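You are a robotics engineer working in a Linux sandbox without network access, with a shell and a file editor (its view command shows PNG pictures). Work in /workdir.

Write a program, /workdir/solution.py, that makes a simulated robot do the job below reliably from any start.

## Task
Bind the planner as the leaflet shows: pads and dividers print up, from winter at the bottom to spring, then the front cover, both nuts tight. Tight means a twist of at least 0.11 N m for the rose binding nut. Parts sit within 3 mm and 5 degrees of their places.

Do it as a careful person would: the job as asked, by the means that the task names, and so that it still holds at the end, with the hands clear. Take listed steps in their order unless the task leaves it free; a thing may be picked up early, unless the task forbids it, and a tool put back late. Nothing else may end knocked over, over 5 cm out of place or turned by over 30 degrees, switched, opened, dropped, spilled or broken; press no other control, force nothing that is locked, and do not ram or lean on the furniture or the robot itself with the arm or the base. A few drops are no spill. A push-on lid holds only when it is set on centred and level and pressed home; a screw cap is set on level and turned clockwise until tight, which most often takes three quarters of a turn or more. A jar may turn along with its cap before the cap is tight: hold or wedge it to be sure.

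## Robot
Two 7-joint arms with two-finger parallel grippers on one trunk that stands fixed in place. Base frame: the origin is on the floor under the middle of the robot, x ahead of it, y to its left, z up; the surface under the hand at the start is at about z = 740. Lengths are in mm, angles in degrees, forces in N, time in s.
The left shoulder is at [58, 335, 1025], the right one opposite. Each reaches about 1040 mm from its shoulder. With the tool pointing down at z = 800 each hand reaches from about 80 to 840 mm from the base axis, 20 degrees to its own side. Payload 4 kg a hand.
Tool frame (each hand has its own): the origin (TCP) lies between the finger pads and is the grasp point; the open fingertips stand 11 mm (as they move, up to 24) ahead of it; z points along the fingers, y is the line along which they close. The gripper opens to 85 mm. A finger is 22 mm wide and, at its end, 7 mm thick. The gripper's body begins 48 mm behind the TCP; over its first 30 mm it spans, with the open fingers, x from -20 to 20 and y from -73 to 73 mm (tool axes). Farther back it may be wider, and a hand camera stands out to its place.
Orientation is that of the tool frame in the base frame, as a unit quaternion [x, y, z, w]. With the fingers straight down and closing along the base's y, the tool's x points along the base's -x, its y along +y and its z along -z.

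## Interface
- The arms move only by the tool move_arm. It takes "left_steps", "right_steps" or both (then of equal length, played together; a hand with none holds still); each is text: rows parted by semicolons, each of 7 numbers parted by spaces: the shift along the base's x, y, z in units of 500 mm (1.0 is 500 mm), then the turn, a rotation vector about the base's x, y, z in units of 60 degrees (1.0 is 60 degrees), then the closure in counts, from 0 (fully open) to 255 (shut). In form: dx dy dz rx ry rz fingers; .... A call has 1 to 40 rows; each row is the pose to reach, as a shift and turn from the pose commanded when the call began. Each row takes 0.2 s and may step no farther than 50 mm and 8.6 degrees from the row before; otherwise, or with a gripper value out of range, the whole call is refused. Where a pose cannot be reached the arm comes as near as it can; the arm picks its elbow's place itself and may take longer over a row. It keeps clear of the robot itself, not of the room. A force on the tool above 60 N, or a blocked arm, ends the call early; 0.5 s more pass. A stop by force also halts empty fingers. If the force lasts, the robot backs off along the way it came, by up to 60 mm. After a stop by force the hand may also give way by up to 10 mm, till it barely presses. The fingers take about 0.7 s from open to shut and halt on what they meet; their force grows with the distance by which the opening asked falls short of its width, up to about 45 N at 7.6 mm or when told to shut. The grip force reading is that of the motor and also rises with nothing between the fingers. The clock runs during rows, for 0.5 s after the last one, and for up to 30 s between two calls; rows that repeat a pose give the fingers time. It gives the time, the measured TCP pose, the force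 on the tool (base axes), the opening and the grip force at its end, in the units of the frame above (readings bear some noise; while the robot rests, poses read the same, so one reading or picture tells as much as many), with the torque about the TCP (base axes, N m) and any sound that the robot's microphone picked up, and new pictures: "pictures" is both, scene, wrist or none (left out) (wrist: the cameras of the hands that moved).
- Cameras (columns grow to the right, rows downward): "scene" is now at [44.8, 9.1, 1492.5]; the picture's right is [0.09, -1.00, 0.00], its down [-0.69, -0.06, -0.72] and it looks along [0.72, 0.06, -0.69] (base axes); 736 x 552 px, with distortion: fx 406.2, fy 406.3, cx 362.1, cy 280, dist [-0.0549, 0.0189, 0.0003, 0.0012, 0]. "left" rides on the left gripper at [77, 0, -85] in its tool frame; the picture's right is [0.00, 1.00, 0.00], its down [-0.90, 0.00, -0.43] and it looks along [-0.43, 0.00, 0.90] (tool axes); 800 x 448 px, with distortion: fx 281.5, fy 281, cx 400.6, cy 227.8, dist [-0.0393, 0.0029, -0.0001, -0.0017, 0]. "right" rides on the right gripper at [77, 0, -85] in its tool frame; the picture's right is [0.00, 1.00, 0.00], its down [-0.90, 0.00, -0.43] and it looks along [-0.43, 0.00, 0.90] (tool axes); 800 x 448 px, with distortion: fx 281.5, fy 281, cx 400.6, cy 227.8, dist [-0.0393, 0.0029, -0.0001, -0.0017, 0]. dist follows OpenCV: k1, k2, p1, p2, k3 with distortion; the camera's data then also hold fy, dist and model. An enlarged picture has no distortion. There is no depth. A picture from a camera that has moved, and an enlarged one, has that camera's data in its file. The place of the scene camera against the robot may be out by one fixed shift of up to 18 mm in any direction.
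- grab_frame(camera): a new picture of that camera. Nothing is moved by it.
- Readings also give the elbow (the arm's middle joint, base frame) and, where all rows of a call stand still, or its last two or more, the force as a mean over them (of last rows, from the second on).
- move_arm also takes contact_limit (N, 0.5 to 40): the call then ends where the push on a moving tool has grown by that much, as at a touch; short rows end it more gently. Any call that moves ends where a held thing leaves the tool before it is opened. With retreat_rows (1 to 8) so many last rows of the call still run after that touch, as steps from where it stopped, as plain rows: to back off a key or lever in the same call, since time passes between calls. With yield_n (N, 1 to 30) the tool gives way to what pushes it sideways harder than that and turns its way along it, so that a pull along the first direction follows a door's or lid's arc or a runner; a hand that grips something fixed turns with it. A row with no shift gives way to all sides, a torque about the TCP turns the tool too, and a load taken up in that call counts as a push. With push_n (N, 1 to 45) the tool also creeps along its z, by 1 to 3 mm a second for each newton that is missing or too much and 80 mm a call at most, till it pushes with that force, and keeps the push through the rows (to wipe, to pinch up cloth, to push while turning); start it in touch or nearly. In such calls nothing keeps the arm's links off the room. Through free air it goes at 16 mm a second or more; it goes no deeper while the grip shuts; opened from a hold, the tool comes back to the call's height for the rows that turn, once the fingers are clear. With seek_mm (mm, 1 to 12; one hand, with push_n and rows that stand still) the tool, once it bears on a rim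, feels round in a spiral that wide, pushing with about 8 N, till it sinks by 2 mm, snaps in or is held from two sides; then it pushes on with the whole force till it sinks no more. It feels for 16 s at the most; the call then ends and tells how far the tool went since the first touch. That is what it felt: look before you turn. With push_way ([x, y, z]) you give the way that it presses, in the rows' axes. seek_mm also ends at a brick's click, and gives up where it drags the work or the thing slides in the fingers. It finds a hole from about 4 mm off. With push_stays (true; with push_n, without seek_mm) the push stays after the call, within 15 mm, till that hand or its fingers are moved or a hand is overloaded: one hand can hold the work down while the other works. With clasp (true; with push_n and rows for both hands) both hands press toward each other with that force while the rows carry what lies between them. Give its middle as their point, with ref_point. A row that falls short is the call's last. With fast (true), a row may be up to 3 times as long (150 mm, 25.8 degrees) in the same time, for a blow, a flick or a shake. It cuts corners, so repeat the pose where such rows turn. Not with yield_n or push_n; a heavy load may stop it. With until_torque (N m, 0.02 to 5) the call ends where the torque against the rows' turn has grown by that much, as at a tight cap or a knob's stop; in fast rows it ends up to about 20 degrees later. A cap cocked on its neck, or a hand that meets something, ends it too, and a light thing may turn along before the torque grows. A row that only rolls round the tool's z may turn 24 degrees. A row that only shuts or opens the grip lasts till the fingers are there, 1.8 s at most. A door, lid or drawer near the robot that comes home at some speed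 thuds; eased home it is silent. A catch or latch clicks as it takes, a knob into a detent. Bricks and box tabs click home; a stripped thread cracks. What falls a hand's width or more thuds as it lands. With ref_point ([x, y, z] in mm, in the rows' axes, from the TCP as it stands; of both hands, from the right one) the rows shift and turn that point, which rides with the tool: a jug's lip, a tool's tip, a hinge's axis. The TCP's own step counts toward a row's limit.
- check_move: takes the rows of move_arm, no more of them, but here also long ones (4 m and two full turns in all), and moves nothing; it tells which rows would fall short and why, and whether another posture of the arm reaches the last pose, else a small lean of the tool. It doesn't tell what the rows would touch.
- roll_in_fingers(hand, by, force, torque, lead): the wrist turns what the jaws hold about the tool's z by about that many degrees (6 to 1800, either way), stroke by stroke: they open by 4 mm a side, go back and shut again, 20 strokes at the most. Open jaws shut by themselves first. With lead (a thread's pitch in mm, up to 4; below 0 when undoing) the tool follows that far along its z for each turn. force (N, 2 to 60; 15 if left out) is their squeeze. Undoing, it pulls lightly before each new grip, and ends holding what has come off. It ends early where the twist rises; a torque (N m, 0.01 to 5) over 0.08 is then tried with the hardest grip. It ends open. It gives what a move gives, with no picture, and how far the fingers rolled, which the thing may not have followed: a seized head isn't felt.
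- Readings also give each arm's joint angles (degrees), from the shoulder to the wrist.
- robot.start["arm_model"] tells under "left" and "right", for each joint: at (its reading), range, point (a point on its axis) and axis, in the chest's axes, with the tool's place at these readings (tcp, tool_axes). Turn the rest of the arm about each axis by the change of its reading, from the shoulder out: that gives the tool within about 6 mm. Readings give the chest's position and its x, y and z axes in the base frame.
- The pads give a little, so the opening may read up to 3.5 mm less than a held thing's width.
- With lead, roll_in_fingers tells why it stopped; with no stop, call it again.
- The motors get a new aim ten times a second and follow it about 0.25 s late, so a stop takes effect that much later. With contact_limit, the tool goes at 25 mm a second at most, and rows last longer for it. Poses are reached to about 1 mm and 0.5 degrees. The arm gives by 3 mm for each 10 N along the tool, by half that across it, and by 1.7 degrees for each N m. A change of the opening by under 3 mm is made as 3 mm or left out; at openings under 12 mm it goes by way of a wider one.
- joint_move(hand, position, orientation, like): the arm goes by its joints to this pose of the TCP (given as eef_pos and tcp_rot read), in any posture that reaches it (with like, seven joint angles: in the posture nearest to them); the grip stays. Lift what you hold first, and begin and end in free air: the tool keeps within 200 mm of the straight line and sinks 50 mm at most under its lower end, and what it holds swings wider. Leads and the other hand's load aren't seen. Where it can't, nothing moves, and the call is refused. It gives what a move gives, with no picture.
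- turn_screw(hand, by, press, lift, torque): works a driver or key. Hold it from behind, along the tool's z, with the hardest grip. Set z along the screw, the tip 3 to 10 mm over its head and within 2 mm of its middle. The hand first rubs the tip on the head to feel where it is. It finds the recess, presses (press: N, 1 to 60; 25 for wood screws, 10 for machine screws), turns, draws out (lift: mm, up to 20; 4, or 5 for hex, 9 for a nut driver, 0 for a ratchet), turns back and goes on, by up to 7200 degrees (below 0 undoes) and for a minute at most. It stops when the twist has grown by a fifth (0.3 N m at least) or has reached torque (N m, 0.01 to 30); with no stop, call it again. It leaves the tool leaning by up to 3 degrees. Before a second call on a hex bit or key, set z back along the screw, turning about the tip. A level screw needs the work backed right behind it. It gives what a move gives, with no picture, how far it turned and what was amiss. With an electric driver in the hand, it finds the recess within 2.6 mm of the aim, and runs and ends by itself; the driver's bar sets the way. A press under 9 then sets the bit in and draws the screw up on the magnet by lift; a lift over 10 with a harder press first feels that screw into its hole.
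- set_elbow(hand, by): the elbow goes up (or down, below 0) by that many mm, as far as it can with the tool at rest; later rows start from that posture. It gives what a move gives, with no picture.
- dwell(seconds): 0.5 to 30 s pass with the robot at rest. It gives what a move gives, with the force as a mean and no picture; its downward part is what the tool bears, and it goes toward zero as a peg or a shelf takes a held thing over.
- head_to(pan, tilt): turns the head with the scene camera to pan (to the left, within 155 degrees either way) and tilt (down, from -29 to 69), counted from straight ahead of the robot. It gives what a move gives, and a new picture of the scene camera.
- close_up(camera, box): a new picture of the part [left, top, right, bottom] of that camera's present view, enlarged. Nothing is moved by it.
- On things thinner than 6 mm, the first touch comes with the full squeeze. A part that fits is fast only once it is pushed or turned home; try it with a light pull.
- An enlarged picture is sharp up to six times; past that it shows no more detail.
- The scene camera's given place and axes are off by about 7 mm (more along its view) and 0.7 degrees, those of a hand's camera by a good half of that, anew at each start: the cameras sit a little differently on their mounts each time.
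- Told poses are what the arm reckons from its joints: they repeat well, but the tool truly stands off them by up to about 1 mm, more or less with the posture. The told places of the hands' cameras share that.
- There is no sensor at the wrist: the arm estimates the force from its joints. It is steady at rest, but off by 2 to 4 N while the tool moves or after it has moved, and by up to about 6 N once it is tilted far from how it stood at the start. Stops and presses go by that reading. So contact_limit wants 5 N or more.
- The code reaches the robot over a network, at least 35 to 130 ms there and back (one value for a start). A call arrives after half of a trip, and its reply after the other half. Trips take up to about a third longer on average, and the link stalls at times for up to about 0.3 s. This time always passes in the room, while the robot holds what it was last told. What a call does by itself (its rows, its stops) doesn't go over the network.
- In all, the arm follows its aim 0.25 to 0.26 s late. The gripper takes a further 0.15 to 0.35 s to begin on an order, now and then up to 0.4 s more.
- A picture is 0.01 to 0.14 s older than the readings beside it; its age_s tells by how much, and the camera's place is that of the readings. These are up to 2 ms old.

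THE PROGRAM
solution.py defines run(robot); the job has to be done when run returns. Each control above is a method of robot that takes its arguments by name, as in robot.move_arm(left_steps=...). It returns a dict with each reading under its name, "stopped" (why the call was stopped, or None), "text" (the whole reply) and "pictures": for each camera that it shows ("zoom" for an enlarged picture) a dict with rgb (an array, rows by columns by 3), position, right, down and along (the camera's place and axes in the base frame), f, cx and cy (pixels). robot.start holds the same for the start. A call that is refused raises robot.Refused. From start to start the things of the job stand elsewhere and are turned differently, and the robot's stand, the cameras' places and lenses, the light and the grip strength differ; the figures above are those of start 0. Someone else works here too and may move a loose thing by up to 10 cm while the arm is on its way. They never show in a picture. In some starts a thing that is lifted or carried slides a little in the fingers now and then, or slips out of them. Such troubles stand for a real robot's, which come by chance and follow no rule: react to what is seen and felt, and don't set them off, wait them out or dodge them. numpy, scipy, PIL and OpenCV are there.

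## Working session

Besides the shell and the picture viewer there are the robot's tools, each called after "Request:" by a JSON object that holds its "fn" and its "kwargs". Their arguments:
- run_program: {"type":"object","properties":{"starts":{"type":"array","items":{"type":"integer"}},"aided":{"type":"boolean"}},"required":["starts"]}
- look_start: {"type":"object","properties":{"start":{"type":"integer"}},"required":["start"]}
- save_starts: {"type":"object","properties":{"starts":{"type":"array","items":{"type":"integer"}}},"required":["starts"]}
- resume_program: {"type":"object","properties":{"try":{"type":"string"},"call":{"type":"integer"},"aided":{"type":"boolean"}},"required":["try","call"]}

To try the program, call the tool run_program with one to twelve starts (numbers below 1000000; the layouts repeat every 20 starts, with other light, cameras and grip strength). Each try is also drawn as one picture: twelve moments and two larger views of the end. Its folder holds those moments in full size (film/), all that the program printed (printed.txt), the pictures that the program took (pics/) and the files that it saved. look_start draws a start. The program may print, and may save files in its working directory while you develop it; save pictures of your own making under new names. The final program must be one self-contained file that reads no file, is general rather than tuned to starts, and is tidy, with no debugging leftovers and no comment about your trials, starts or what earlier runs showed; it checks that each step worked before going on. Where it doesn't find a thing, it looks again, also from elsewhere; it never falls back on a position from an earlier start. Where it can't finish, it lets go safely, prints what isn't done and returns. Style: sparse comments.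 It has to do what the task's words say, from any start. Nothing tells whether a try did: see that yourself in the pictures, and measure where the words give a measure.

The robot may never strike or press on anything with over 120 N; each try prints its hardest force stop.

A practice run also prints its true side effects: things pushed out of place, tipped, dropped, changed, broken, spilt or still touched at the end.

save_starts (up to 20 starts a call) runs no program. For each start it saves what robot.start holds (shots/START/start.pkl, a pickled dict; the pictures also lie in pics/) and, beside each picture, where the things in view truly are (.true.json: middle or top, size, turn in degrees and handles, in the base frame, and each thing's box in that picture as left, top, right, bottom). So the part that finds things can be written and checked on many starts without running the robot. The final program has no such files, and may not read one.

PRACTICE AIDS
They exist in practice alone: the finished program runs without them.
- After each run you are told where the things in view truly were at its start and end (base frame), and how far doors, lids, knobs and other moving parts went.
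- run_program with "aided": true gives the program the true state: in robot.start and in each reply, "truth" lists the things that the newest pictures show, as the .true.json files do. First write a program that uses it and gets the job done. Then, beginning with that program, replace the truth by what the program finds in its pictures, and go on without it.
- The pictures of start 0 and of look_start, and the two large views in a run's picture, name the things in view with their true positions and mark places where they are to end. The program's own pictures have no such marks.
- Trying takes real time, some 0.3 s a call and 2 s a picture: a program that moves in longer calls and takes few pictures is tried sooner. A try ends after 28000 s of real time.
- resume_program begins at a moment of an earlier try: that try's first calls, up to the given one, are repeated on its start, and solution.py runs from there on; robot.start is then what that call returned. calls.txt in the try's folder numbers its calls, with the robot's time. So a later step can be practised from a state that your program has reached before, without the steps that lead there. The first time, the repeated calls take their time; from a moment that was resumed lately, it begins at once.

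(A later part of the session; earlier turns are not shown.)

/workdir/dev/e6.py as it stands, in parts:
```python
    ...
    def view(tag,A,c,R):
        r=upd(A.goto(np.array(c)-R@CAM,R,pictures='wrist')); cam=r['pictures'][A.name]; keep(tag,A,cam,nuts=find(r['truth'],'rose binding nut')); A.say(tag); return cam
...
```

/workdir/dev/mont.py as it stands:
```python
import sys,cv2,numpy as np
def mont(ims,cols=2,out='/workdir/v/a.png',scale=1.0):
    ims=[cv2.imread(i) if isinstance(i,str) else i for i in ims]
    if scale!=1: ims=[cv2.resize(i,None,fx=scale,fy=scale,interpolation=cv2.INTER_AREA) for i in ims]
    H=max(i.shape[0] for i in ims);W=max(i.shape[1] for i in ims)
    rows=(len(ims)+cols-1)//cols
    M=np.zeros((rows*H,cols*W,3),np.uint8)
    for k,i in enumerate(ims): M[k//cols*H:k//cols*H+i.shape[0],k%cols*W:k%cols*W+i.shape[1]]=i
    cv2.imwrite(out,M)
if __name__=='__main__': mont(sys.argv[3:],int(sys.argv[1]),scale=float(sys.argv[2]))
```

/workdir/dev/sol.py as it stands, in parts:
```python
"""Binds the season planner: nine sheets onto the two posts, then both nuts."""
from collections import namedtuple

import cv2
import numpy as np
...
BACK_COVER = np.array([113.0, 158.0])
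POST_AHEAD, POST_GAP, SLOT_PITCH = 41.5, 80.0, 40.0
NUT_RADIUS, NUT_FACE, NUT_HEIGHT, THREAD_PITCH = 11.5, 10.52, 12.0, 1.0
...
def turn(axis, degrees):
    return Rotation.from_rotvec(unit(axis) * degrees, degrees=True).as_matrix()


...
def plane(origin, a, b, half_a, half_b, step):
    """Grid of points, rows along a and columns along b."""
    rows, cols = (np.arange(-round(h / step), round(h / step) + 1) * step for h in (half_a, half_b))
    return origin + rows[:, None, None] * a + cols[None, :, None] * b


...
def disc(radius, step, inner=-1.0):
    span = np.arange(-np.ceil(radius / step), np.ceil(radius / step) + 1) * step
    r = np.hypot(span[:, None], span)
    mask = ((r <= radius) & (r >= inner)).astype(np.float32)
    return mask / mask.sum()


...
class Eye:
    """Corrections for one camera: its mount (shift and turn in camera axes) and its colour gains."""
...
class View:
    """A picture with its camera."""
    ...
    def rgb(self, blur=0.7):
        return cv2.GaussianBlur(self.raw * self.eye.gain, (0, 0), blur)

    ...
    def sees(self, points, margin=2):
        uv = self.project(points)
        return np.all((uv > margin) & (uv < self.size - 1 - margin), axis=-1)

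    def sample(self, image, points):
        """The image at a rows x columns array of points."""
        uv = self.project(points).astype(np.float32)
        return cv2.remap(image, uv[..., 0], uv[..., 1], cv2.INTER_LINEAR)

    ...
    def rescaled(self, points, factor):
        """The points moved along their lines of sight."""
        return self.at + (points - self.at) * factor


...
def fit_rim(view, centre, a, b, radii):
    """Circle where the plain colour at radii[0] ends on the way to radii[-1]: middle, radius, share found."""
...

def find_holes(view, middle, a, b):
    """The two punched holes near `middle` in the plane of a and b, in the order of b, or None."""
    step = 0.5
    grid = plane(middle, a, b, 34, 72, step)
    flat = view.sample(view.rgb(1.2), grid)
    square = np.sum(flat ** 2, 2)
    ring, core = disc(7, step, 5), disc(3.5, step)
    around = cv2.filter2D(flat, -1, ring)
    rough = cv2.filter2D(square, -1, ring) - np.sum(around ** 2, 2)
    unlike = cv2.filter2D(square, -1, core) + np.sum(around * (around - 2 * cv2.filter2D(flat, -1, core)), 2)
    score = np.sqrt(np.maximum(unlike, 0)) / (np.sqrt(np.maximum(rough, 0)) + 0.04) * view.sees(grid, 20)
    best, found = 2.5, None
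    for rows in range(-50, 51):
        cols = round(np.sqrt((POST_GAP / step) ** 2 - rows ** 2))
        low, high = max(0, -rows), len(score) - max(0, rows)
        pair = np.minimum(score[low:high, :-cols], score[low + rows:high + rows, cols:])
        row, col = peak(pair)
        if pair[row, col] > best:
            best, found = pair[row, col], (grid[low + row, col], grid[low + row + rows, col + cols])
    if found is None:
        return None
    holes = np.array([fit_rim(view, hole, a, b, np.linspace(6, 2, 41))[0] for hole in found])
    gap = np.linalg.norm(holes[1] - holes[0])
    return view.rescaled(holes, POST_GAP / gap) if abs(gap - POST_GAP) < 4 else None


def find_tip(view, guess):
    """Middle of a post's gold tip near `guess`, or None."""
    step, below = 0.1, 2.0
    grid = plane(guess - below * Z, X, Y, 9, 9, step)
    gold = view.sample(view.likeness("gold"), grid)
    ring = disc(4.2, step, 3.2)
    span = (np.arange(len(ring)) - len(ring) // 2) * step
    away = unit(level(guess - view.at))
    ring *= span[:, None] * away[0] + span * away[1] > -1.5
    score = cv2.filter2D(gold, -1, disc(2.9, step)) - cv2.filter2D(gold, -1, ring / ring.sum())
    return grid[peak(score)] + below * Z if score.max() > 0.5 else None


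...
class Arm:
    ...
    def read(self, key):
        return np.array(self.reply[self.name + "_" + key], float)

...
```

```bash
cd /workdir/runs/012_start0 && grep -n "close_up" calls.txt | tail -8; ls pics | grep png | tail -12 | tr '\n' ' '; cd pics; python3 /workdir/dev/mont.py 2 0.9 $(ls *zoom.png | tail -7 | head -4)
```

```text
199:199 341.5 s close_up
202:202 345.1 s close_up
217:217 378.3 s close_up
219:219 380.3 s close_up
221:221 381.5 s close_up
223:223 382.7 s close_up
225:225 383.8 s close_up
227:227 385.0 s close_up
229_zoom.png 231_zoom.png 233_zoom.png 236_zoom.png 243_left.png 246_left.png 253_zoom.png 255_zoom.png 257_zoom.png 259_zoom.png 261_zoom.png 263_zoom.png 
```

View /workdir/v/a.png

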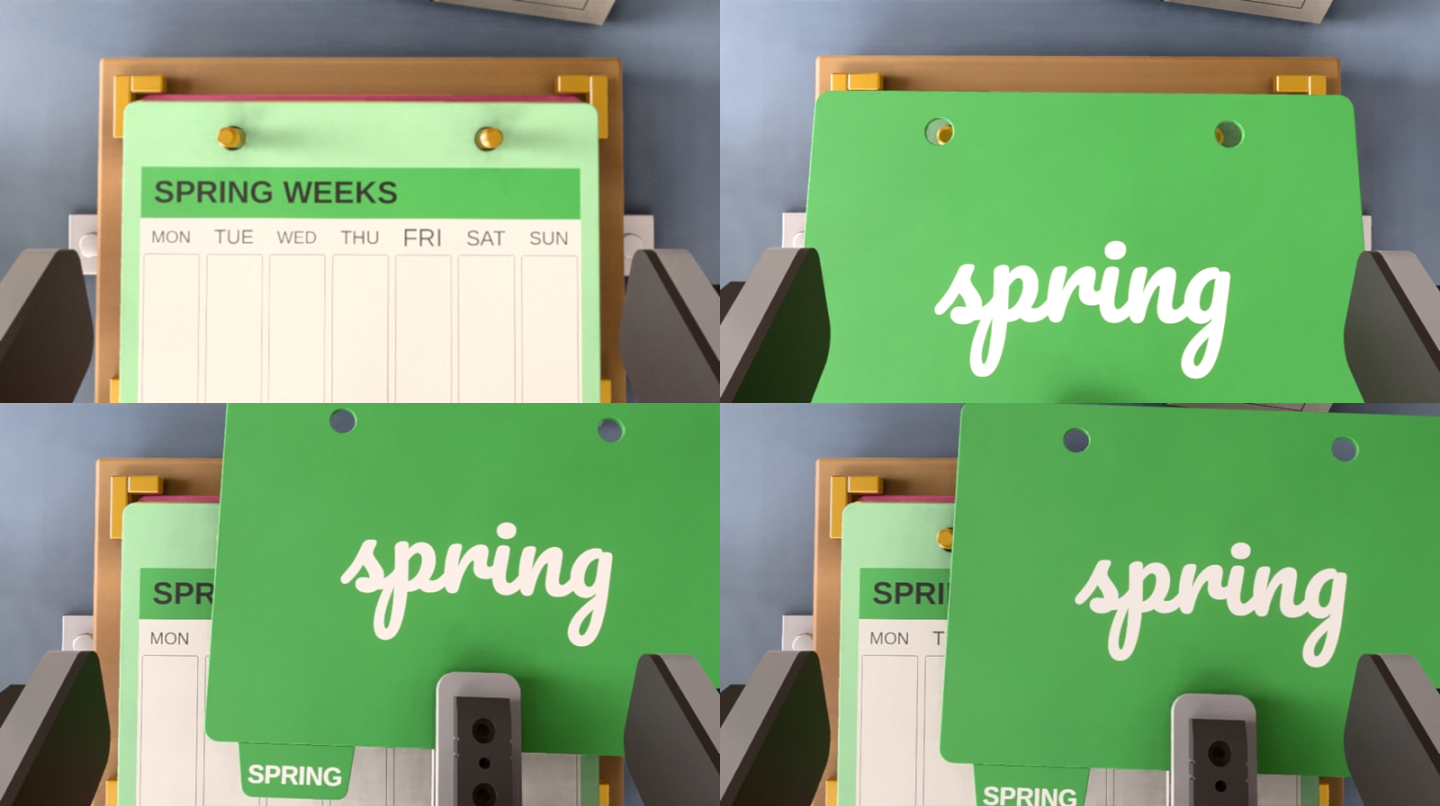

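```bash
cd /workdir && for s in 1 5; do echo "== $s"; awk '/## bind/{print; n=0} /find_holes/{if(n++==0)print}' runs/012_start$s/printed.txt | paste - - | cut -c1-140; done; echo; awk '/## bind \(autumn pad/{f=1} f' runs/012_start1/printed.txt | cut -c1-130 | head -26; awk '/## bind \(front/{f=1} f' runs/012_start5/printed.txt | cut -c1-130 | head -24; grep -E "nut_level" runs/012_start1/printed.txt | awk '{printf "%s ", $3}'
```

```text
== 1
## bind (winter pad)	   = find_holes [[806.16 -22.08 835.7 ] [806.16  57.92 835.88]]
## bind (winter divider)	   = find_holes [[805.79 -20.68 833.59] [806.43  59.31 833.5 ]]
## bind (autumn pad)	## bind (autumn pad)
   = find_holes [[805.66 -21.04 835.84] [805.65  58.96 835.51]]	## bind (autumn divider)
   = find_holes [[804.94 -22.67 833.55] [805.48  57.33 833.24]]	## bind (summer pad)
   = find_holes [[806.48 -18.5  835.12] [806.38  61.5  835.78]]	## bind (summer divider)
   = find_holes [[805.17 -21.58 834.12] [805.94  58.42 833.75]]	## bind (spring pad)
   = find_holes [[813.33 -18.24 834.42] [815.3   61.74 834.07]]	## bind (spring divider)
   = find_holes [[805.5  -22.48 834.02] [806.07  57.52 833.8 ]]	## bind (front cover)
   = find_holes [[805.23 -21.11 833.26] [805.6   58.89 833.28]]	
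== 5
## bind (winter pad)	   = find_holes [[805.27 -17.76 834.07] [805.33  62.24 833.77]]
## bind (winter divider)	   = find_holes [[808.21 -18.28 835.41] [808.1   61.72 835.27]]
## bind (autumn pad)	   = find_holes [[805.52 -17.49 833.49] [805.66  62.51 833.62]]
## bind (autumn divider)	   = find_holes [[807.74 -23.68 835.87] [809.82  56.29 835.18]]
## bind (summer pad)	   = find_holes [[809.07 -17.26 832.95] [809.67  62.74 833.37]]
## bind (summer divider)	   = find_holes [[808.55 -20.9  835.7 ] [808.    59.1  835.94]]
## bind (spring pad)	   = find_holes [[805.82 -16.84 833.05] [805.76  63.16 832.95]]
## bind (spring divider)	   = find_holes [[807.44 -21.17 834.19] [807.47  58.83 834.43]]
## bind (front cover)	## bind (front cover)
## bind (front cover)	## bind (front cover)
## bind (front cover)	## bind (front cover)

## bind (autumn pad)
 83 t=148.4 move r p[ 666.1 -179.8  903.6] q[  7  51 -17  55  14  76  14] F[-0.3  0.6  0.9] T[ 0.02 -0.17  0.12] w84.7 g0 
 84 pic grab_frame right
   = find_edge (0.86, [ 667.41 -179.87  853.  ], 35.00)
 85 t=149.9 move r p[ 667.6 -179.8  904. ] q[  7  51 -18  55  14  75  14] F[-0.5 -0.6 -0.4] T[ 0.15 -0.12  0.17] w25.7 g0 
 86 t=152.7 move r p[ 666.6 -179.5  855.8] q[  7  54 -17  59  14  70  13] F[ 0.7 -0.1  0.7] T[0.27 0.17 0.2 ] w25.7 g0 
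 87 pic grab_frame right
   = find_edge (0.72, [ 667.   -180.16  853.  ], 35.00)
 88 t=154.1 move r p[ 667.  -179.9  856.2] q[  7  54 -17  59  14  70  13] F[ 1.  -0.3  0.7] T[0.24 0.18 0.22] w4.8 g19 
 89 t=155.3 move r p[ 667.  -180.   891.9] q[  7  52 -17  56  14  74  14] F[-0.4 -2.8 -0.5] T[ 0.5  -0.18  0.03] w4.8 g19 
 90 t=156.7 move r p[ 667.4 -180.   993. ] q[  8  49 -17  42  13  90  15] F[-0.7 -0.7  1.2] T[0.17 0.02 0.05] w0.0 g17 STOP stoppe
Trying again: the right hand did not arrive (stopped in row 4 (right hand): the held thing left the tool; the commanded pose is no
## clear_hands ()
 91 t=157.5 join l p[ 590.  280. 1010.] q[  0  33 -10  69   6  79 -10] F[-0.5 -0.3  1. ] T[-0.05 -0.04 -0.07] w10.8 g0 
 92 t=159.6 join r p[ 590.  -280.5 1010.2] q[ -1  33 -11  69   6  78 -10] F[ 1.9 -1.6  0.1] T[0.38 0.31 0.07] w0.0 g17 
## bind (autumn pad)
 93 t=161.6 move r p[ 667.3 -178.9  904.1] q[  8  51 -16  54  14  76  14] F[ 0.6 -0.7  0.6] T[0.21 0.13 0.16] w85.2 g0 
 94 pic grab_frame right
   = find_edge (0.86, [ 669.46 -178.44  853.  ], 35.00)
 95 t=163.2 move r p[ 669.3 -179.   903.2] q[  7  52 -17  53  13  77  14] F[-0.3 -0.6  0.4] T[ 0.24 -0.24  0.11] w25.7 g0 
 96 t=165.8 move r p[ 669.7 -178.4  856.5] q[  7  54 -16  58  14  70  14] F[-0.2 -0.2  0.1] T[ 0.07 -0.06  0.24] w25.7 g0 
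 97 pic grab_frame right
   = find_edge (0.71, [ 669.46 -178.44  853.  ], 35.00)
 98 t=167.3 move r p[ 669.6 -178.4  856.6] q[  7  54 -16  58  14  70  14] F[-0.2 -0.3  0.4] T[ 0.06 -0.03  0.25] w4.8 g19 
 99 t=168.6 move r p[ 669.4 -178.2  893.1] q[  7  52 -16  55  13  74  14] F[-0.8 -0.9 -1.1] T[ 0.3  -0.12 -0.04] w4.8 g19 
100 t=169.9 move r p[ 670.  -178.3  993.5] q[  8  49 -16  42  12  90  16] F[ 0.8  0.7 -2.6] T[0.06 0.03 0.18] w4.8 g18 
## bind (front cover)
228 t=402.8 move l p[733.8 271.3 911.8] q[ 3 60 -8 33  7 87 -7] F[ 0.8 -1.7  0.4] T[0.08 0.24 0.3 ] w85.0 g0 
229 pic grab_frame left
   = find_edge (0.83, [733.31 271.27 861.  ], -0.50)
230 t=404.9 move l p[733.7 270.9 911.9] q[ 3 60 -8 34  8 86 -7] F[ 0.1 -1.   1. ] T[0.   0.06 0.37] w25.9 g0 
231 t=408.3 move l p[733.1 272.1 865.5] q[ 2 61 -8 39  7 80 -8] F[ 0.8 -0.7  0.5] T[0.   0.04 0.36] w25.9 g0 
232 pic grab_frame left
   = find_edge (0.89, [733.31 271.27 861.  ], -0.50)
233 t=409.9 move l p[733.1 271.5 865.2] q[ 2 61 -8 39  7 80 -7] F[-0.6 -1.4  1.6] T[ 0.11 -0.12  0.36] w2.8 g21 
234 t=411.1 move l p[732.8 272.  900.5] q[ 2 60 -8 35  7 85 -7] F[ 1.1 -1.1 -0.3] T[0.15 0.2  0.28] w2.8 g21 
235 t=412.5 move l p[ 702.8  272.3 1002.8] q[ 3 53 -8 32  6 96 -7] F[-0.6 -1.3 -1.4] T[0.15 0.08 0.28] w2.8 g21 
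236 t=414.3 move l p[623.9  98.  998.3] q[ 22  45   0  48   0  88 -66] F[-0.1 -2.  -1.1] T[0.17 0.09 0.41] w0.0 g19 STOP stopped i
Trying again: the left hand did not arrive (stopped in row 6 (left hand): the held thing left the tool; the commanded pose is now 
## clear_hands ()
237 t=415.1 join r p[ 589.9 -279.9 1009.7] q[ -1  33 -11  69   6  79 -10] F[0.3 0.7 0.8] T[0.14 0.41 0.11] w85.0 g0 
238 t=418.7 join l p[ 590.4  280.1 1010.8] q[ -1  33 -11  69   6  79 -10] F[ 1.2 -1.2 -0.9] T[0.05 0.23 0.3 ] w0.0 g20 
## bind (front cover)
239 t=420.7 move l p[732.3 271.1 910.8] q[ 3 60 -8 34  7 87 -7] F[ 1.5 -0.5 -0.1] T[0.05 0.14 0.42] w85.0 g0 
240 pic grab_frame left
   = find_edge (0.00, [721.54 267.83 861.  ], 4.50)
## refind_rack (-)
241 t=422.8 move l p[683.1 275.5 960.9] q[ 2 49 -9 48  7 84 -8] F[ 0.7 -2.1 -1. ] T[0.39 0.15 0.23] w85.0 g0 
242 t=424.5 join l p[ 590.8  279.1 1010.5] q[  0  33 -10  69   6  79  -9] F[1.6 0.1 0.9] T[-0.07  0.34  0.14] w85.0 g0 
243 t=427.1 move l p[ 601.4  152.4 1008.3] q[ 20  21  -5  94  20  40 -37] F[1.  0.6 0.5] T[-0.22  0.14  0.29] w85.0 g0 
814.65 813.64 812.63 811.86 810.92 809.90 809.00 808.68 808.81 814.61 813.65 812.64 811.80 810.77 809.81 808.93 808.95 808.69 
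```

View /workdir/runs/012_start5/film.png

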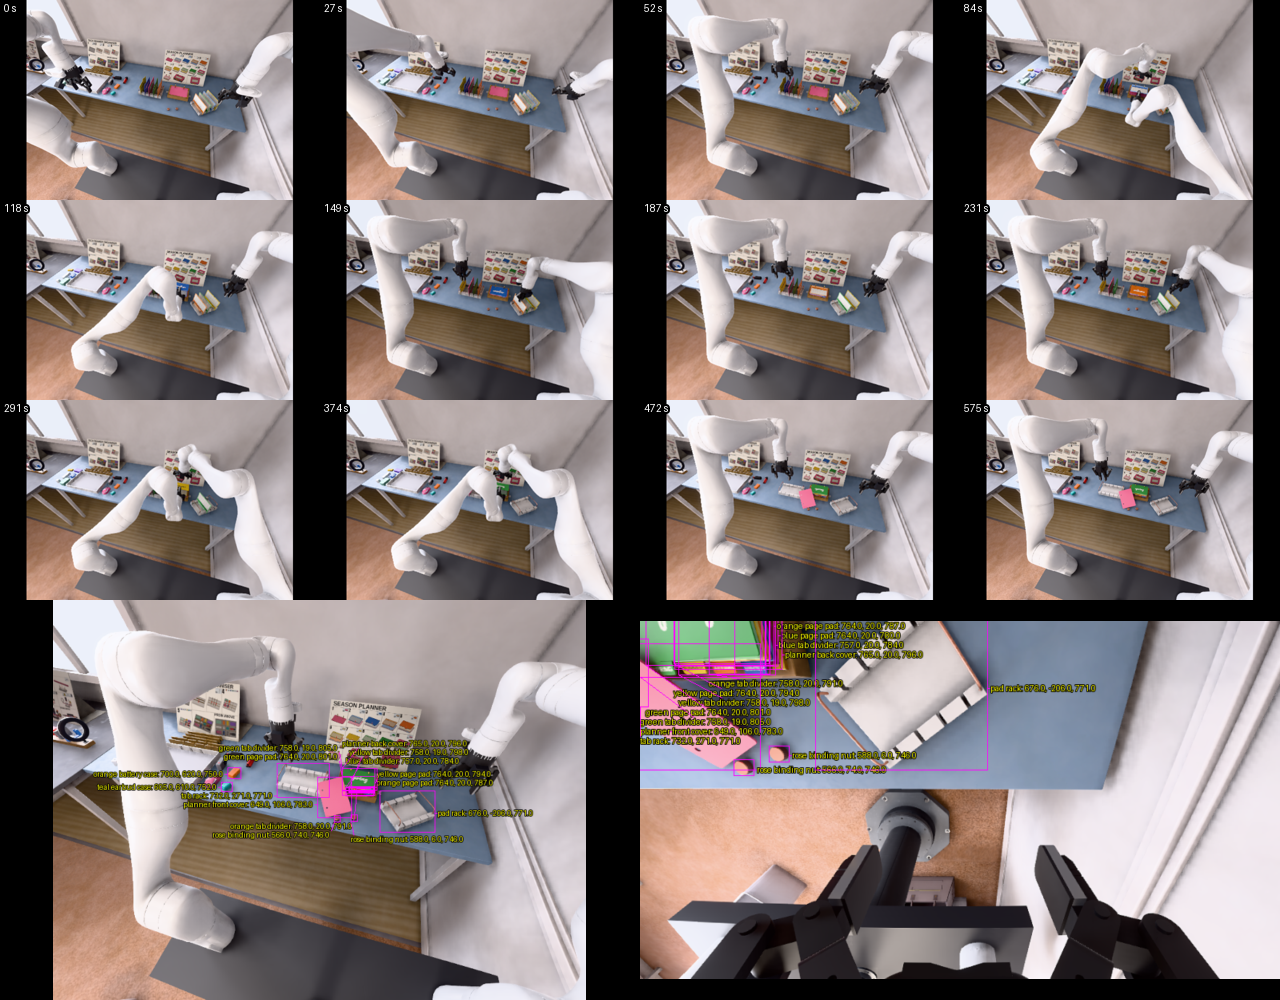

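```bash
cd /workdir/runs/012_start5/pics; ls | grep png | head -12 | tr '\n' ' '; ls | grep png | tail -62 | head -12 | tr '\n' ' '; python3 /workdir/dev/mont.py 2 0.95 $(ls *_right.png | sed -n '2p;4p') $(ls *_left.png | sed -n '4p') $(ls *_left.png | awk -F_ '$1>275' | sed -n 2p)
```

```text
000_left.png 000_right.png 000_scene.png 006_left.png 008_right.png 011_left.png 013_left.png 015_right.png 018_right.png 020_zoom.png 023_zoom.png 025_zoom.png 186_left.png 193_zoom.png 195_zoom.png 197_zoom.png 199_zoom.png 202_zoom.png 209_right.png 212_right.png 219_zoom.png 221_zoom.png 223_zoom.png 226_zoom.png 
```

View /workdir/v/a.png

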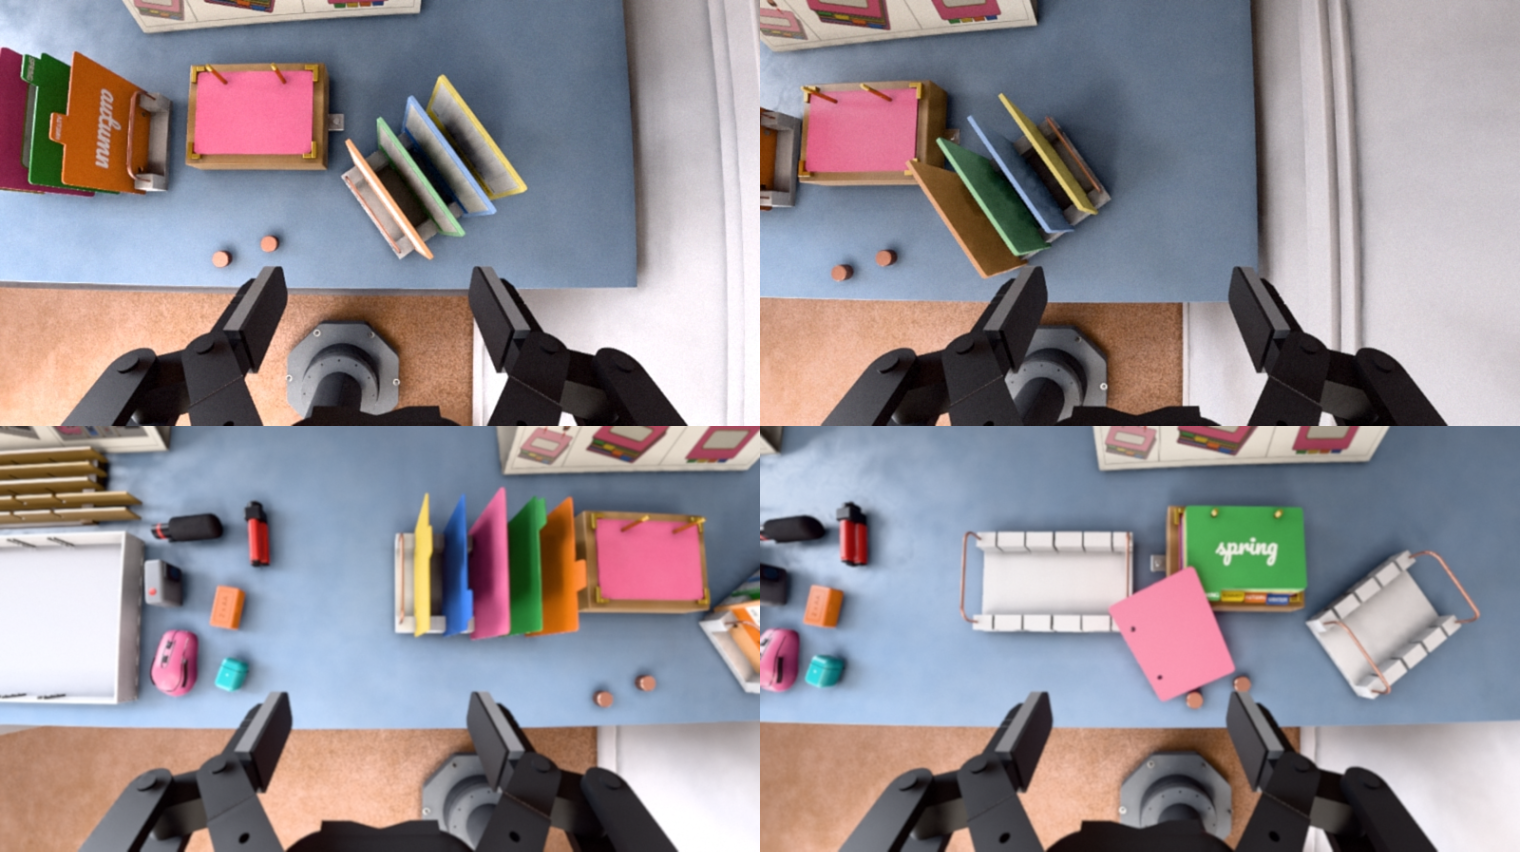

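```bash
cd /workdir/dev && cat > logs.py <<'E'
import json, glob, re, numpy as np
from PIL import Image
import sol
def load(path, eye):
    d=json.load(open(path.replace('.png','.json'))); d['rgb']=np.array(Image.open(path).convert('RGB'))
    v=sol.View(d, eye); v.path=path; return v
def eyes(run):
    line=[l for l in open(run+'/printed.txt') if l.startswith('EYES')][-1]
    out={}
    for name,(m,g) in zip(('left','right'),eval(line[5:])):
        e=sol.Eye(); e.mount=np.array(m); e.gain=np.array(g,np.float32); out[name]=e
    return out
def nums(s): return np.array([float(x) for x in re.findall(r'-?\d+\.?\d*(?:e-?\d+)?',s)])
def events(run):
    """yields (picture path, camera, following result lines, section)"""
    files=sorted((f for f in glob.glob(run+'/pics/*.png') if not f.split('/')[-1].startswith('000')), key=lambda f:int(f.split('/')[-1].split('_')[0]))
    out=[]; sec=''; k=0
    for l in open(run+'/printed.txt'):
        if l.startswith('## bind') or l.startswith('## mount') or l.startswith('## drop'): sec=l.strip()
        m=re.match(r'\s*\d+ pic (\w+) (\w+)',l)
        if m and m.group(1) in('close_up','grab_frame'):
            out.append([files[k],m.group(2),[],sec]); k+=1
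        elif l.startswith('   =') and out: out[-1][2].append(l.strip())
    return out
def jig(run):
    return nums([l for l in open(run+'/printed.txt') if '= calibrate' in l][-1])[:3]
E
python3 - <<'E'
s=open('sol.py').read()
i=s.index('def find_holes('); j=s.index('def find_tip(')
s=s[:i]+'''def find_holes(view, middle, a, b):
    """The two punched holes near `middle` in the plane of a and b, in the order of b, or None."""
    step = 0.5
    grid = plane(middle, a, b, 34, 76, step)
    flat = cv2.GaussianBlur(view.sample(view.rgb(), grid), (0, 0), 0.8)
    slope = np.sqrt(sum(np.sum(np.gradient(flat, axis=k) ** 2, 2) for k in (0, 1)))
    slope = np.tanh(slope / (4 * np.median(slope) + 0.02)).astype(np.float32)
    score = cv2.filter2D(slope, -1, disc(HOLE + 0.5, step, HOLE - 0.5)) - cv2.filter2D(slope, -1, disc(8, step, 6))
    score *= view.sees(grid, 20)
    spots = np.argwhere((score == cv2.dilate(score, np.ones((9, 9), np.uint8))) & (score > 0.2))
    best, found = 0.25, None
    for one, two in permutations(spots, 2):
        rows, cols = step * (two - one)
        if cols > 2 * abs(rows) and abs(np.hypot(rows, cols) - POST_GAP) < 4:
            between = np.linspace(one, two, 60)[8:-8].round().astype(int)
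            merit = min(score[tuple(one)], score[tuple(two)]) - slope[tuple(between.T)].mean()
            if merit > best:
                best, found = merit, (grid[tuple(one)], grid[tuple(two)])
    if found is None:
        return None
    holes = np.array([fit_rim(view, hole, a, b, np.linspace(6, 2, 41))[0] for hole in found])
    if DEBUG: print(round(best, 2), [np.round(fit_rim(view, hole, a, b, np.linspace(6, 2, 41))[1:], 2) for hole in found], np.linalg.norm(holes - found, axis=1).round(2), end=' ')
    return view.rescaled(holes, POST_GAP / np.linalg.norm(holes[1] - holes[0]))


'''+s[j:]
s=s.replace("from collections import namedtuple\n","from collections import namedtuple\nfrom itertools import permutations\n")
s=s.replace("POST_AHEAD, POST_GAP, SLOT_PITCH = 41.5, 80.0, 40.0","POST_AHEAD, POST_GAP, HOLE, SLOT_PITCH = 41.5, 80.0, 4.25, 40.0\nDEBUG = False")
open('sol.py','w').write(s)
E
cat > t6.py <<'E'
import sys
from logs import *
from sol import *
sol.DEBUG=True
for run in sys.argv[1:]:
    E=eyes(run); J=jig(run); R=turn(Y,10)
    for path,cam,res,sec in events(run):
        if res and 'find_holes' in res[0]:
            old=nums(res[0]).reshape(-1,3)
            z=old[:,2].mean() if len(old) else 825
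            v=load(path,E[cam])
            print(run[-10:],path[-12:-9],sec[9:-1].ljust(15),end=' ')
            h=find_holes(v,np.r_[J[0]+41.5,J[1],z],R@X,Y)
            print('NONE' if h is None else '' , 'old none' if not len(old) else None if h is None else (h.mean(0)-old.mean(0)).round(2))
E
python3 t6.py ../runs/011_start3 ../runs/012_start0 ../runs/012_start1 ../runs/012_start5 | sed 's/array//g'
```

```text
011_start3 054 winter pad      0.76 [([3.77, 0.92]), ([3.85, 0.96])] [0.43 0.1 ]  [-0.   -0.02  0.05]
011_start3 056 winter pad      0.75 [([3.8, 1. ]), ([3.79, 1.  ])] [0.03 0.16]  [0.02 0.01 0.01]
011_start3 081 winter divider  0.68 [([3.92, 0.83]), ([3.92, 0.85])] [0.41 0.29]  [ 0.01 -0.   -0.02]
011_start3 083 winter divider  0.64 [([3.95, 0.9 ]), ([3.8 , 0.83])] [0.35 0.34]  [-0.   -0.06 -0.05]
011_start3 108 autumn pad      0.76 [([3.79, 0.96]), ([3.8 , 0.98])] [0.12 0.14]  [-0.02 -0.04  0.01]
011_start3 110 autumn pad      0.76 [([3.77, 0.98]), ([3.81, 1.  ])] [0.24 0.12]  [0.   0.05 0.01]
011_start3 112 autumn pad      0.77 [([3.79, 0.96]), ([3.77, 0.98])] [0.3  0.19]  [ 0.01  0.01 -0.01]
011_start3 135 autumn divider  0.63 [([4.  , 0.79]), ([3.97, 0.79])] [0.28 0.31]  [ 0.03 -0.01 -0.04]
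011_start3 138 autumn divider  0.62 [([4.04, 0.77]), ([3.88, 0.77])] [0.22 0.04]  [-0.2   0.1   0.59]
011_start3 140 autumn divider  0.62 [([4.03, 0.81]), ([3.88, 0.75])] [0.22 0.32]  [-0.01 -0.03  0.03]
011_start3 163 summer pad      0.79 [([3.8, 1. ]), ([3.79, 1.  ])] [0.33 0.34]  [-0.03 -0.07  0.12]
011_start3 165 summer pad      0.8 [([3.77, 1.  ]), ([3.8, 1. ])] [0.13 0.13]  [-0.02  0.01  0.09]
011_start3 167 summer pad      0.77 [([3.79, 0.96]), ([3.78, 0.98])] [0.43 0.29]  [ 0.    0.   -0.03]
011_start3 169 summer pad      0.79 [([3.81, 1.  ]), ([3.79, 1.  ])] [0.14 0.22]  [ 0.01  0.03 -0.11]
011_start3 192 summer divider  0.65 [([4.03, 0.71]), ([3.89, 0.69])] [0.33 0.17]  [-0.12  0.14  0.49]
011_start3 194 summer divider  0.65 [([3.77, 0.73]), ([3.86, 0.81])] [0.27 0.14]  [-0.01  0.04  0.02]
011_start3 196 summer divider  0.69 [([3.83, 0.79]), ([3.85, 0.83])] [0.22 0.21]  [-0.02 -0.06  0.11]
011_start3 218 spring pad      0.79 [([3.83, 0.96]), ([3.82, 1.  ])] [0.33 0.37]  [-0.    0.04 -0.01]
011_start3 220 spring pad      0.82 [([3.79, 1.  ]), ([3.81, 1.  ])] [0.32 0.36]  [-0.    0.01  0.05]
011_start3 242 spring divider  0.54 [([4.07, 0.88]), ([4.11, 0.81])] [0.11 0.08]  [-0.03  0.01  0.04]
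011_start3 245 spring divider  0.63 [([3.78, 0.83]), ([3.83, 0.83])] [0.09 0.15]  [-0.04 -0.02  0.06]
011_start3 266 front cover     0.65 [([3.78, 0.88]), ([3.82, 0.92])] [0.25 0.22]  [-0.    0.04 -0.01]
011_start3 268 front cover     0.69 [([3.83, 0.83]), ([3.83, 0.96])] [0.13 0.29]  [-0.01 -0.04 -0.  ]
011_start3 270 front cover     0.67 [([3.83, 0.88]), ([3.83, 0.92])] [0.4  0.33]  [ 0.01 -0.03  0.05]
012_start0 054 winter pad      0.8 [([3.72, 0.83]), ([3.85, 1.  ])] [0.53 0.23]  [0.01 0.01 0.08]
012_start0 056 winter pad      0.8 [([3.74, 0.88]), ([3.83, 1.  ])] [0.29 0.24]  [-0.01  0.05 -0.02]
012_start0 059 winter pad      0.82 [([3.77, 0.88]), ([3.81, 1.  ])] [0.44 0.3 ]  [ 0.02 -0.05 -0.04]
012_start0 061 winter pad      0.82 [([3.79, 0.83]), ([3.84, 1.  ])] [0.3  0.33]  [ 0.01 -0.04  0.08]
012_start0 086 winter divider  0.82 [([4.02, 0.88]), ([3.89, 0.81])] [0.61 0.46]  [ 0.   -0.03 -0.06]
012_start0 088 winter divider  0.82 [([3.99, 0.77]), ([3.87, 0.85])] [0.49 0.27]  [-0.04 -0.03  0.13]
012_start0 090 winter divider  0.84 [([3.97, 0.79]), ([3.84, 0.75])] [0.53 0.39]  [-0.01  0.05 -0.03]
012_start0 093 winter divider  0.83 [([4.  , 0.75]), ([3.86, 0.85])] [0.66 0.5 ]  [-0.01 -0.01 -0.04]
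012_start0 095 winter divider  0.81 [([3.95, 0.81]), ([3.83, 0.79])] [0.27 0.28]  [0.01 0.03 0.04]
012_start0 119 autumn pad      0.76 [([3.76, 0.85]), ([3.81, 0.96])] [0.34 0.29]  [-0.01  0.02  0.08]
012_start0 121 autumn pad      0.79 [([3.74, 0.83]), ([3.77, 0.92])] [0.05 0.24]  [ 0.   -0.02 -0.09]
012_start0 144 autumn divider  0.76 [([4.03, 0.81]), ([3.99, 0.77])] [0.16 0.05]  [ 0.01 -0.01  0.03]
012_start0 147 autumn divider  0.76 [([3.96, 0.75]), ([3.9 , 0.73])] [0.1  0.18]  [-0.08 -0.04  0.21]
012_start0 149 autumn divider  0.8 [([4.  , 0.73]), ([4.18, 0.65])] [0.27 0.19]  [-0.13  0.02 -0.07]
012_start0 172 summer pad      0.81 [([3.75, 0.88]), ([3.8, 1. ])] [0.14 0.04]  [-0.03  0.02  0.15]
012_start0 174 summer pad      0.8 [([3.74, 0.85]), ([3.79, 0.98])] [0.49 0.4 ]  [-0.01  0.02  0.1 ]
012_start0 196 summer divider  0.78 [([4.  , 0.83]), ([3.92, 0.77])] [0.34 0.34]  [-0.03  0.01  0.02]
012_start0 199 summer divider  0.83 [([3.67, 0.88]), ([3.83, 0.96])] [0.33 0.28]  [ 0.    0.01 -0.03]
012_start0 221 spring pad      0.82 [([3.78, 0.96]), ([3.86, 1.  ])] [0.23 0.25]  [-0.01 -0.04  0.15]
012_start0 223 spring pad      0.83 [([3.8 , 0.98]), ([3.83, 1.  ])] [0.05 0.02]  [ 0.01  0.   -0.11]
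012_start0 225 spring pad      0.84 [([3.78, 0.98]), ([3.85, 1.  ])] [0.05 0.18]  [-0.01  0.05  0.02]
012_start0 227 spring pad      0.85 [([3.81, 0.92]), ([3.82, 1.  ])] [0.19 0.22]  [-0.02 -0.03 -0.01]
012_start0 229 spring pad      0.83 [([3.79, 0.98]), ([3.85, 0.98])] [0.22 0.2 ]  [ 0.    0.03 -0.03]
012_start0 231 spring pad      0.84 [([3.81, 0.96]), ([3.83, 1.  ])] [0.06 0.2 ]  [ 0.01 -0.03  0.05]
012_start0 253 spring divider  0.75 [([3.9 , 0.83]), ([4.07, 0.79])] [0.28 0.18]  [ 34.76 -34.47  -6.04]
012_start0 255 spring divider  0.33 [([3.94, 0.85]), ([4.08, 0.83])] [1.67 1.47]  old none
012_start0 257 spring divider  NONE old none
012_start0 259 spring divider  0.57 [([3.95, 0.79]), ([4.04, 0.83])] [1.63 0.17]  old none
012_start0 261 spring divider  NONE old none
012_start0 263 spring divider  0.58 [([3.56, 0.77]), ([3.94, 0.85])] [0.14 0.12]  old none
012_start1 054 winter pad      0.69 [([3.85, 0.94]), ([3.83, 0.96])] [0.63 0.09]  [-0.    0.    0.01]
012_start1 056 winter pad      0.74 [([3.85, 0.98]), ([3.82, 0.96])] [0.24 0.27]  [ 0.   -0.02 -0.08]
012_start1 059 winter pad      0.75 [([3.83, 0.94]), ([3.84, 0.96])] [0.44 0.28]  [ 0.02  0.02 -0.13]
012_start1 084 winter divider  0.74 [([3.98, 0.83]), ([3.9 , 0.92])] [0.54 0.25]  [-0.01 -0.    0.06]
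012_start1 086 winter divider  0.77 [([3.72, 0.81]), ([3.86, 0.75])] [0.26 0.25]  [-0.11  0.11 -0.54]
012_start1 088 winter divider  0.79 [([3.93, 0.79]), ([3.85, 0.81])] [0.55 0.25]  [-0.06  0.03  0.18]
012_start1 091 winter divider  0.75 [([3.92, 0.83]), ([3.81, 0.77])] [0.44 0.5 ]  [ 0.02  0.02 -0.22]
012_start1 126 autumn pad      0.69 [([3.81, 0.88]), ([3.82, 0.94])] [0.12 0.09]  [-0.01 -0.03  0.02]
012_start1 128 autumn pad      0.75 [([3.86, 0.96]), ([3.82, 0.96])] [0.18 0.18]  [ 0.01  0.03 -0.05]
012_start1 130 autumn pad      0.74 [([3.84, 0.9 ]), ([3.81, 0.94])] [0.07 0.1 ]  [-0.01 -0.03  0.03]
012_start1 153 autumn divider  0.74 [([3.98, 0.83]), ([3.99, 0.83])] [0.23 0.26]  [-0.02 -0.    0.1 ]
012_start1 155 autumn divider  0.76 [([3.79, 0.81]), ([3.82, 0.9 ])] [0.25 0.22]  [ 0.02 -0.03  0.07]
012_start1 178 summer pad      0.69 [([3.84, 0.92]), ([3.84, 0.94])] [0.41 0.34]  [ 0.01  0.07 -0.02]
012_start1 180 summer pad      0.75 [([3.85, 0.96]), ([3.84, 0.94])] [0.33 0.29]  [ 0.02 -0.01 -0.02]
012_start1 202 summer divider  0.76 [([3.71, 0.92]), ([3.89, 0.81])] [0.08 0.21]  [-0.03 -0.03  0.  ]
012_start1 204 summer divider  0.78 [([3.7, 1. ]), ([3.72, 0.98])] [0.26 0.16]  [ 0.02 -0.04  0.06]
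012_start1 207 summer divider  0.76 [([3.68, 1.  ]), ([3.72, 0.96])] [0.39 0.03]  [-0.02  0.04  0.03]
012_start1 209 summer divider  0.76 [([3.7, 1. ]), ([3.74, 0.98])] [0.31 0.24]  [ 0.03  0.02 -0.06]
012_start1 231 spring pad      0.73 [([3.87, 0.88]), ([3.85, 0.98])] [0.51 0.42]  [0.01 0.01 0.05]
012_start1 233 spring pad      0.71 [([3.85, 0.92]), ([3.84, 0.96])] [0.23 0.24]  [ 0.01 -0.03 -0.03]
012_start1 235 spring pad      0.73 [([3.88, 0.94]), ([3.85, 0.96])] [0.43 0.37]  [-0.    0.04 -0.02]
012_start1 237 spring pad      0.74 [([3.88, 0.94]), ([3.81, 0.98])] [0.35 0.34]  [ 0.   -0.04  0.05]
012_start1 239 spring pad      0.71 [([3.84, 0.96]), ([3.81, 1.  ])] [0.45 0.36]  [ 0.03  0.05 -0.07]
012_start1 261 spring divider  0.68 [([4.01, 0.81]), ([4.  , 0.88])] [0.46 0.39]  [-0.02 -0.04  0.06]
012_start1 263 spring divider  0.76 [([3.65, 0.98]), ([3.8 , 0.81])] [0.21 0.25]  [ 0.01  0.   -0.01]
012_start1 265 spring divider  0.73 [([3.67, 1.  ]), ([3.8 , 0.83])] [0.22 0.38]  [0.01 0.02 0.06]
012_start1 267 spring divider  0.76 [([3.68, 0.96]), ([3.8 , 0.77])] [0.11 0.04]  [ 0.03 -0.02  0.06]
012_start1 288 front cover     0.72 [([3.58, 1.  ]), ([3.85, 0.88])] [0.11 0.09]  [ 0.01  0.   -0.1 ]
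012_start1 290 front cover     0.71 [([3.61, 0.94]), ([3.84, 0.96])] [0.25 0.12]  [-0.03  0.    0.08]
012_start5 054 winter pad      0.82 [([3.73, 0.92]), ([3.81, 0.98])] [0.06 0.19]  [ 0.02 -0.03 -0.13]
012_start5 056 winter pad      0.84 [([3.74, 0.96]), ([3.78, 0.98])] [0.27 0.24]  [ 0.02  0.01 -0.08]
012_start5 081 winter divider  0.67 [([4.02, 0.81]), ([3.94, 0.75])] [0.55 0.4 ]  [ 0.02 -0.01 -0.01]
012_start5 083 winter divider  0.67 [([3.63, 0.71]), ([3.83, 0.92])] [0.07 0.15]  [-0.15  0.17 -0.81]
012_start5 108 autumn pad      0.79 [([3.83, 0.79]), ([3.77, 0.94])] [0.39 0.18]  [ 0.01 -0.   -0.04]
012_start5 110 autumn pad      0.83 [([3.78, 0.83]), ([3.76, 0.96])] [0.22 0.23]  [-0.02 -0.01 -0.09]
012_start5 112 autumn pad      0.83 [([3.75, 0.85]), ([3.78, 0.94])] [0.1  0.23]  [ 0.02 -0.02  0.08]
012_start5 114 autumn pad      0.83 [([3.76, 0.81]), ([3.76, 0.92])] [0.38 0.2 ]  [ 0.04 -0.02 -0.12]
012_start5 116 autumn pad      0.84 [([3.74, 0.85]), ([3.79, 0.92])] [0.19 0.25]  [ 0.01 -0.03  0.12]
012_start5 119 autumn pad      0.81 [([3.74, 0.92]), ([3.8 , 0.94])] [0.27 0.18]  [-0.    0.04 -0.02]
012_start5 143 autumn divider  0.68 [([4.06, 0.83]), ([4.08, 0.83])] [0.16 0.12]  [ 0.01 -0.07 -0.13]
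012_start5 145 autumn divider  0.66 [([3.76, 0.88]), ([3.89, 0.79])] [0.24 0.27]  [ 0.01 -0.02  0.01]
012_start5 168 summer pad      0.84 [([3.76, 0.96]), ([3.82, 0.96])] [0.39 0.08]  [0.   0.06 0.01]
012_start5 170 summer pad      0.86 [([3.74, 0.94]), ([3.78, 0.94])] [0.22 0.25]  [-0.01 -0.02  0.02]
012_start5 193 summer divider  0.72 [([3.75, 0.73]), ([3.95, 0.83])] [0.14 0.33]  [-0.07  0.16 -0.75]
012_start5 195 summer divider  0.72 [([3.71, 1.  ]), ([3.75, 0.98])] [0.18 0.27]  [-0.    0.01  0.01]
012_start5 197 summer divider  0.73 [([3.73, 1.  ]), ([3.79, 1.  ])] [0.08 0.07]  [-0.01  0.02  0.01]
012_start5 219 spring pad      0.85 [([3.83, 0.94]), ([3.78, 1.  ])] [0.14 0.16]  [-0.01  0.02 -0.01]
012_start5 221 spring pad      0.84 [([3.8, 1. ]), ([3.79, 1.  ])] [0.08 0.11]  [ 0.01 -0.03  0.07]
012_start5 243 spring divider  0.61 [([4.02, 0.73]), ([4.12, 0.75])] [0.18 0.22]  [-0.03  0.02 -0.04]
012_start5 245 spring divider  0.64 [([3.69, 0.98]), ([3.78, 0.85])] [0.25 0.27]  [ 0.01 -0.05 -0.01]
012_start5 247 spring divider  0.66 [([3.64, 1.  ]), ([3.78, 0.88])] [0.18 0.33]  [-0.02  0.03 -0.01]
012_start5 249 spring divider  0.65 [([3.66, 1.  ]), ([3.8 , 0.88])] [0.25 0.26]  [-0.01  0.02  0.  ]
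012_start5 251 spring divider  0.66 [([3.67, 1.  ]), ([3.8 , 0.98])] [0.12 0.23]  [-0.01 -0.06  0.03]
012_start5 253 spring divider  0.65 [([3.65, 0.98]), ([3.8 , 0.83])] [0.37 0.23]  [-0.04  0.03 -0.05]
```

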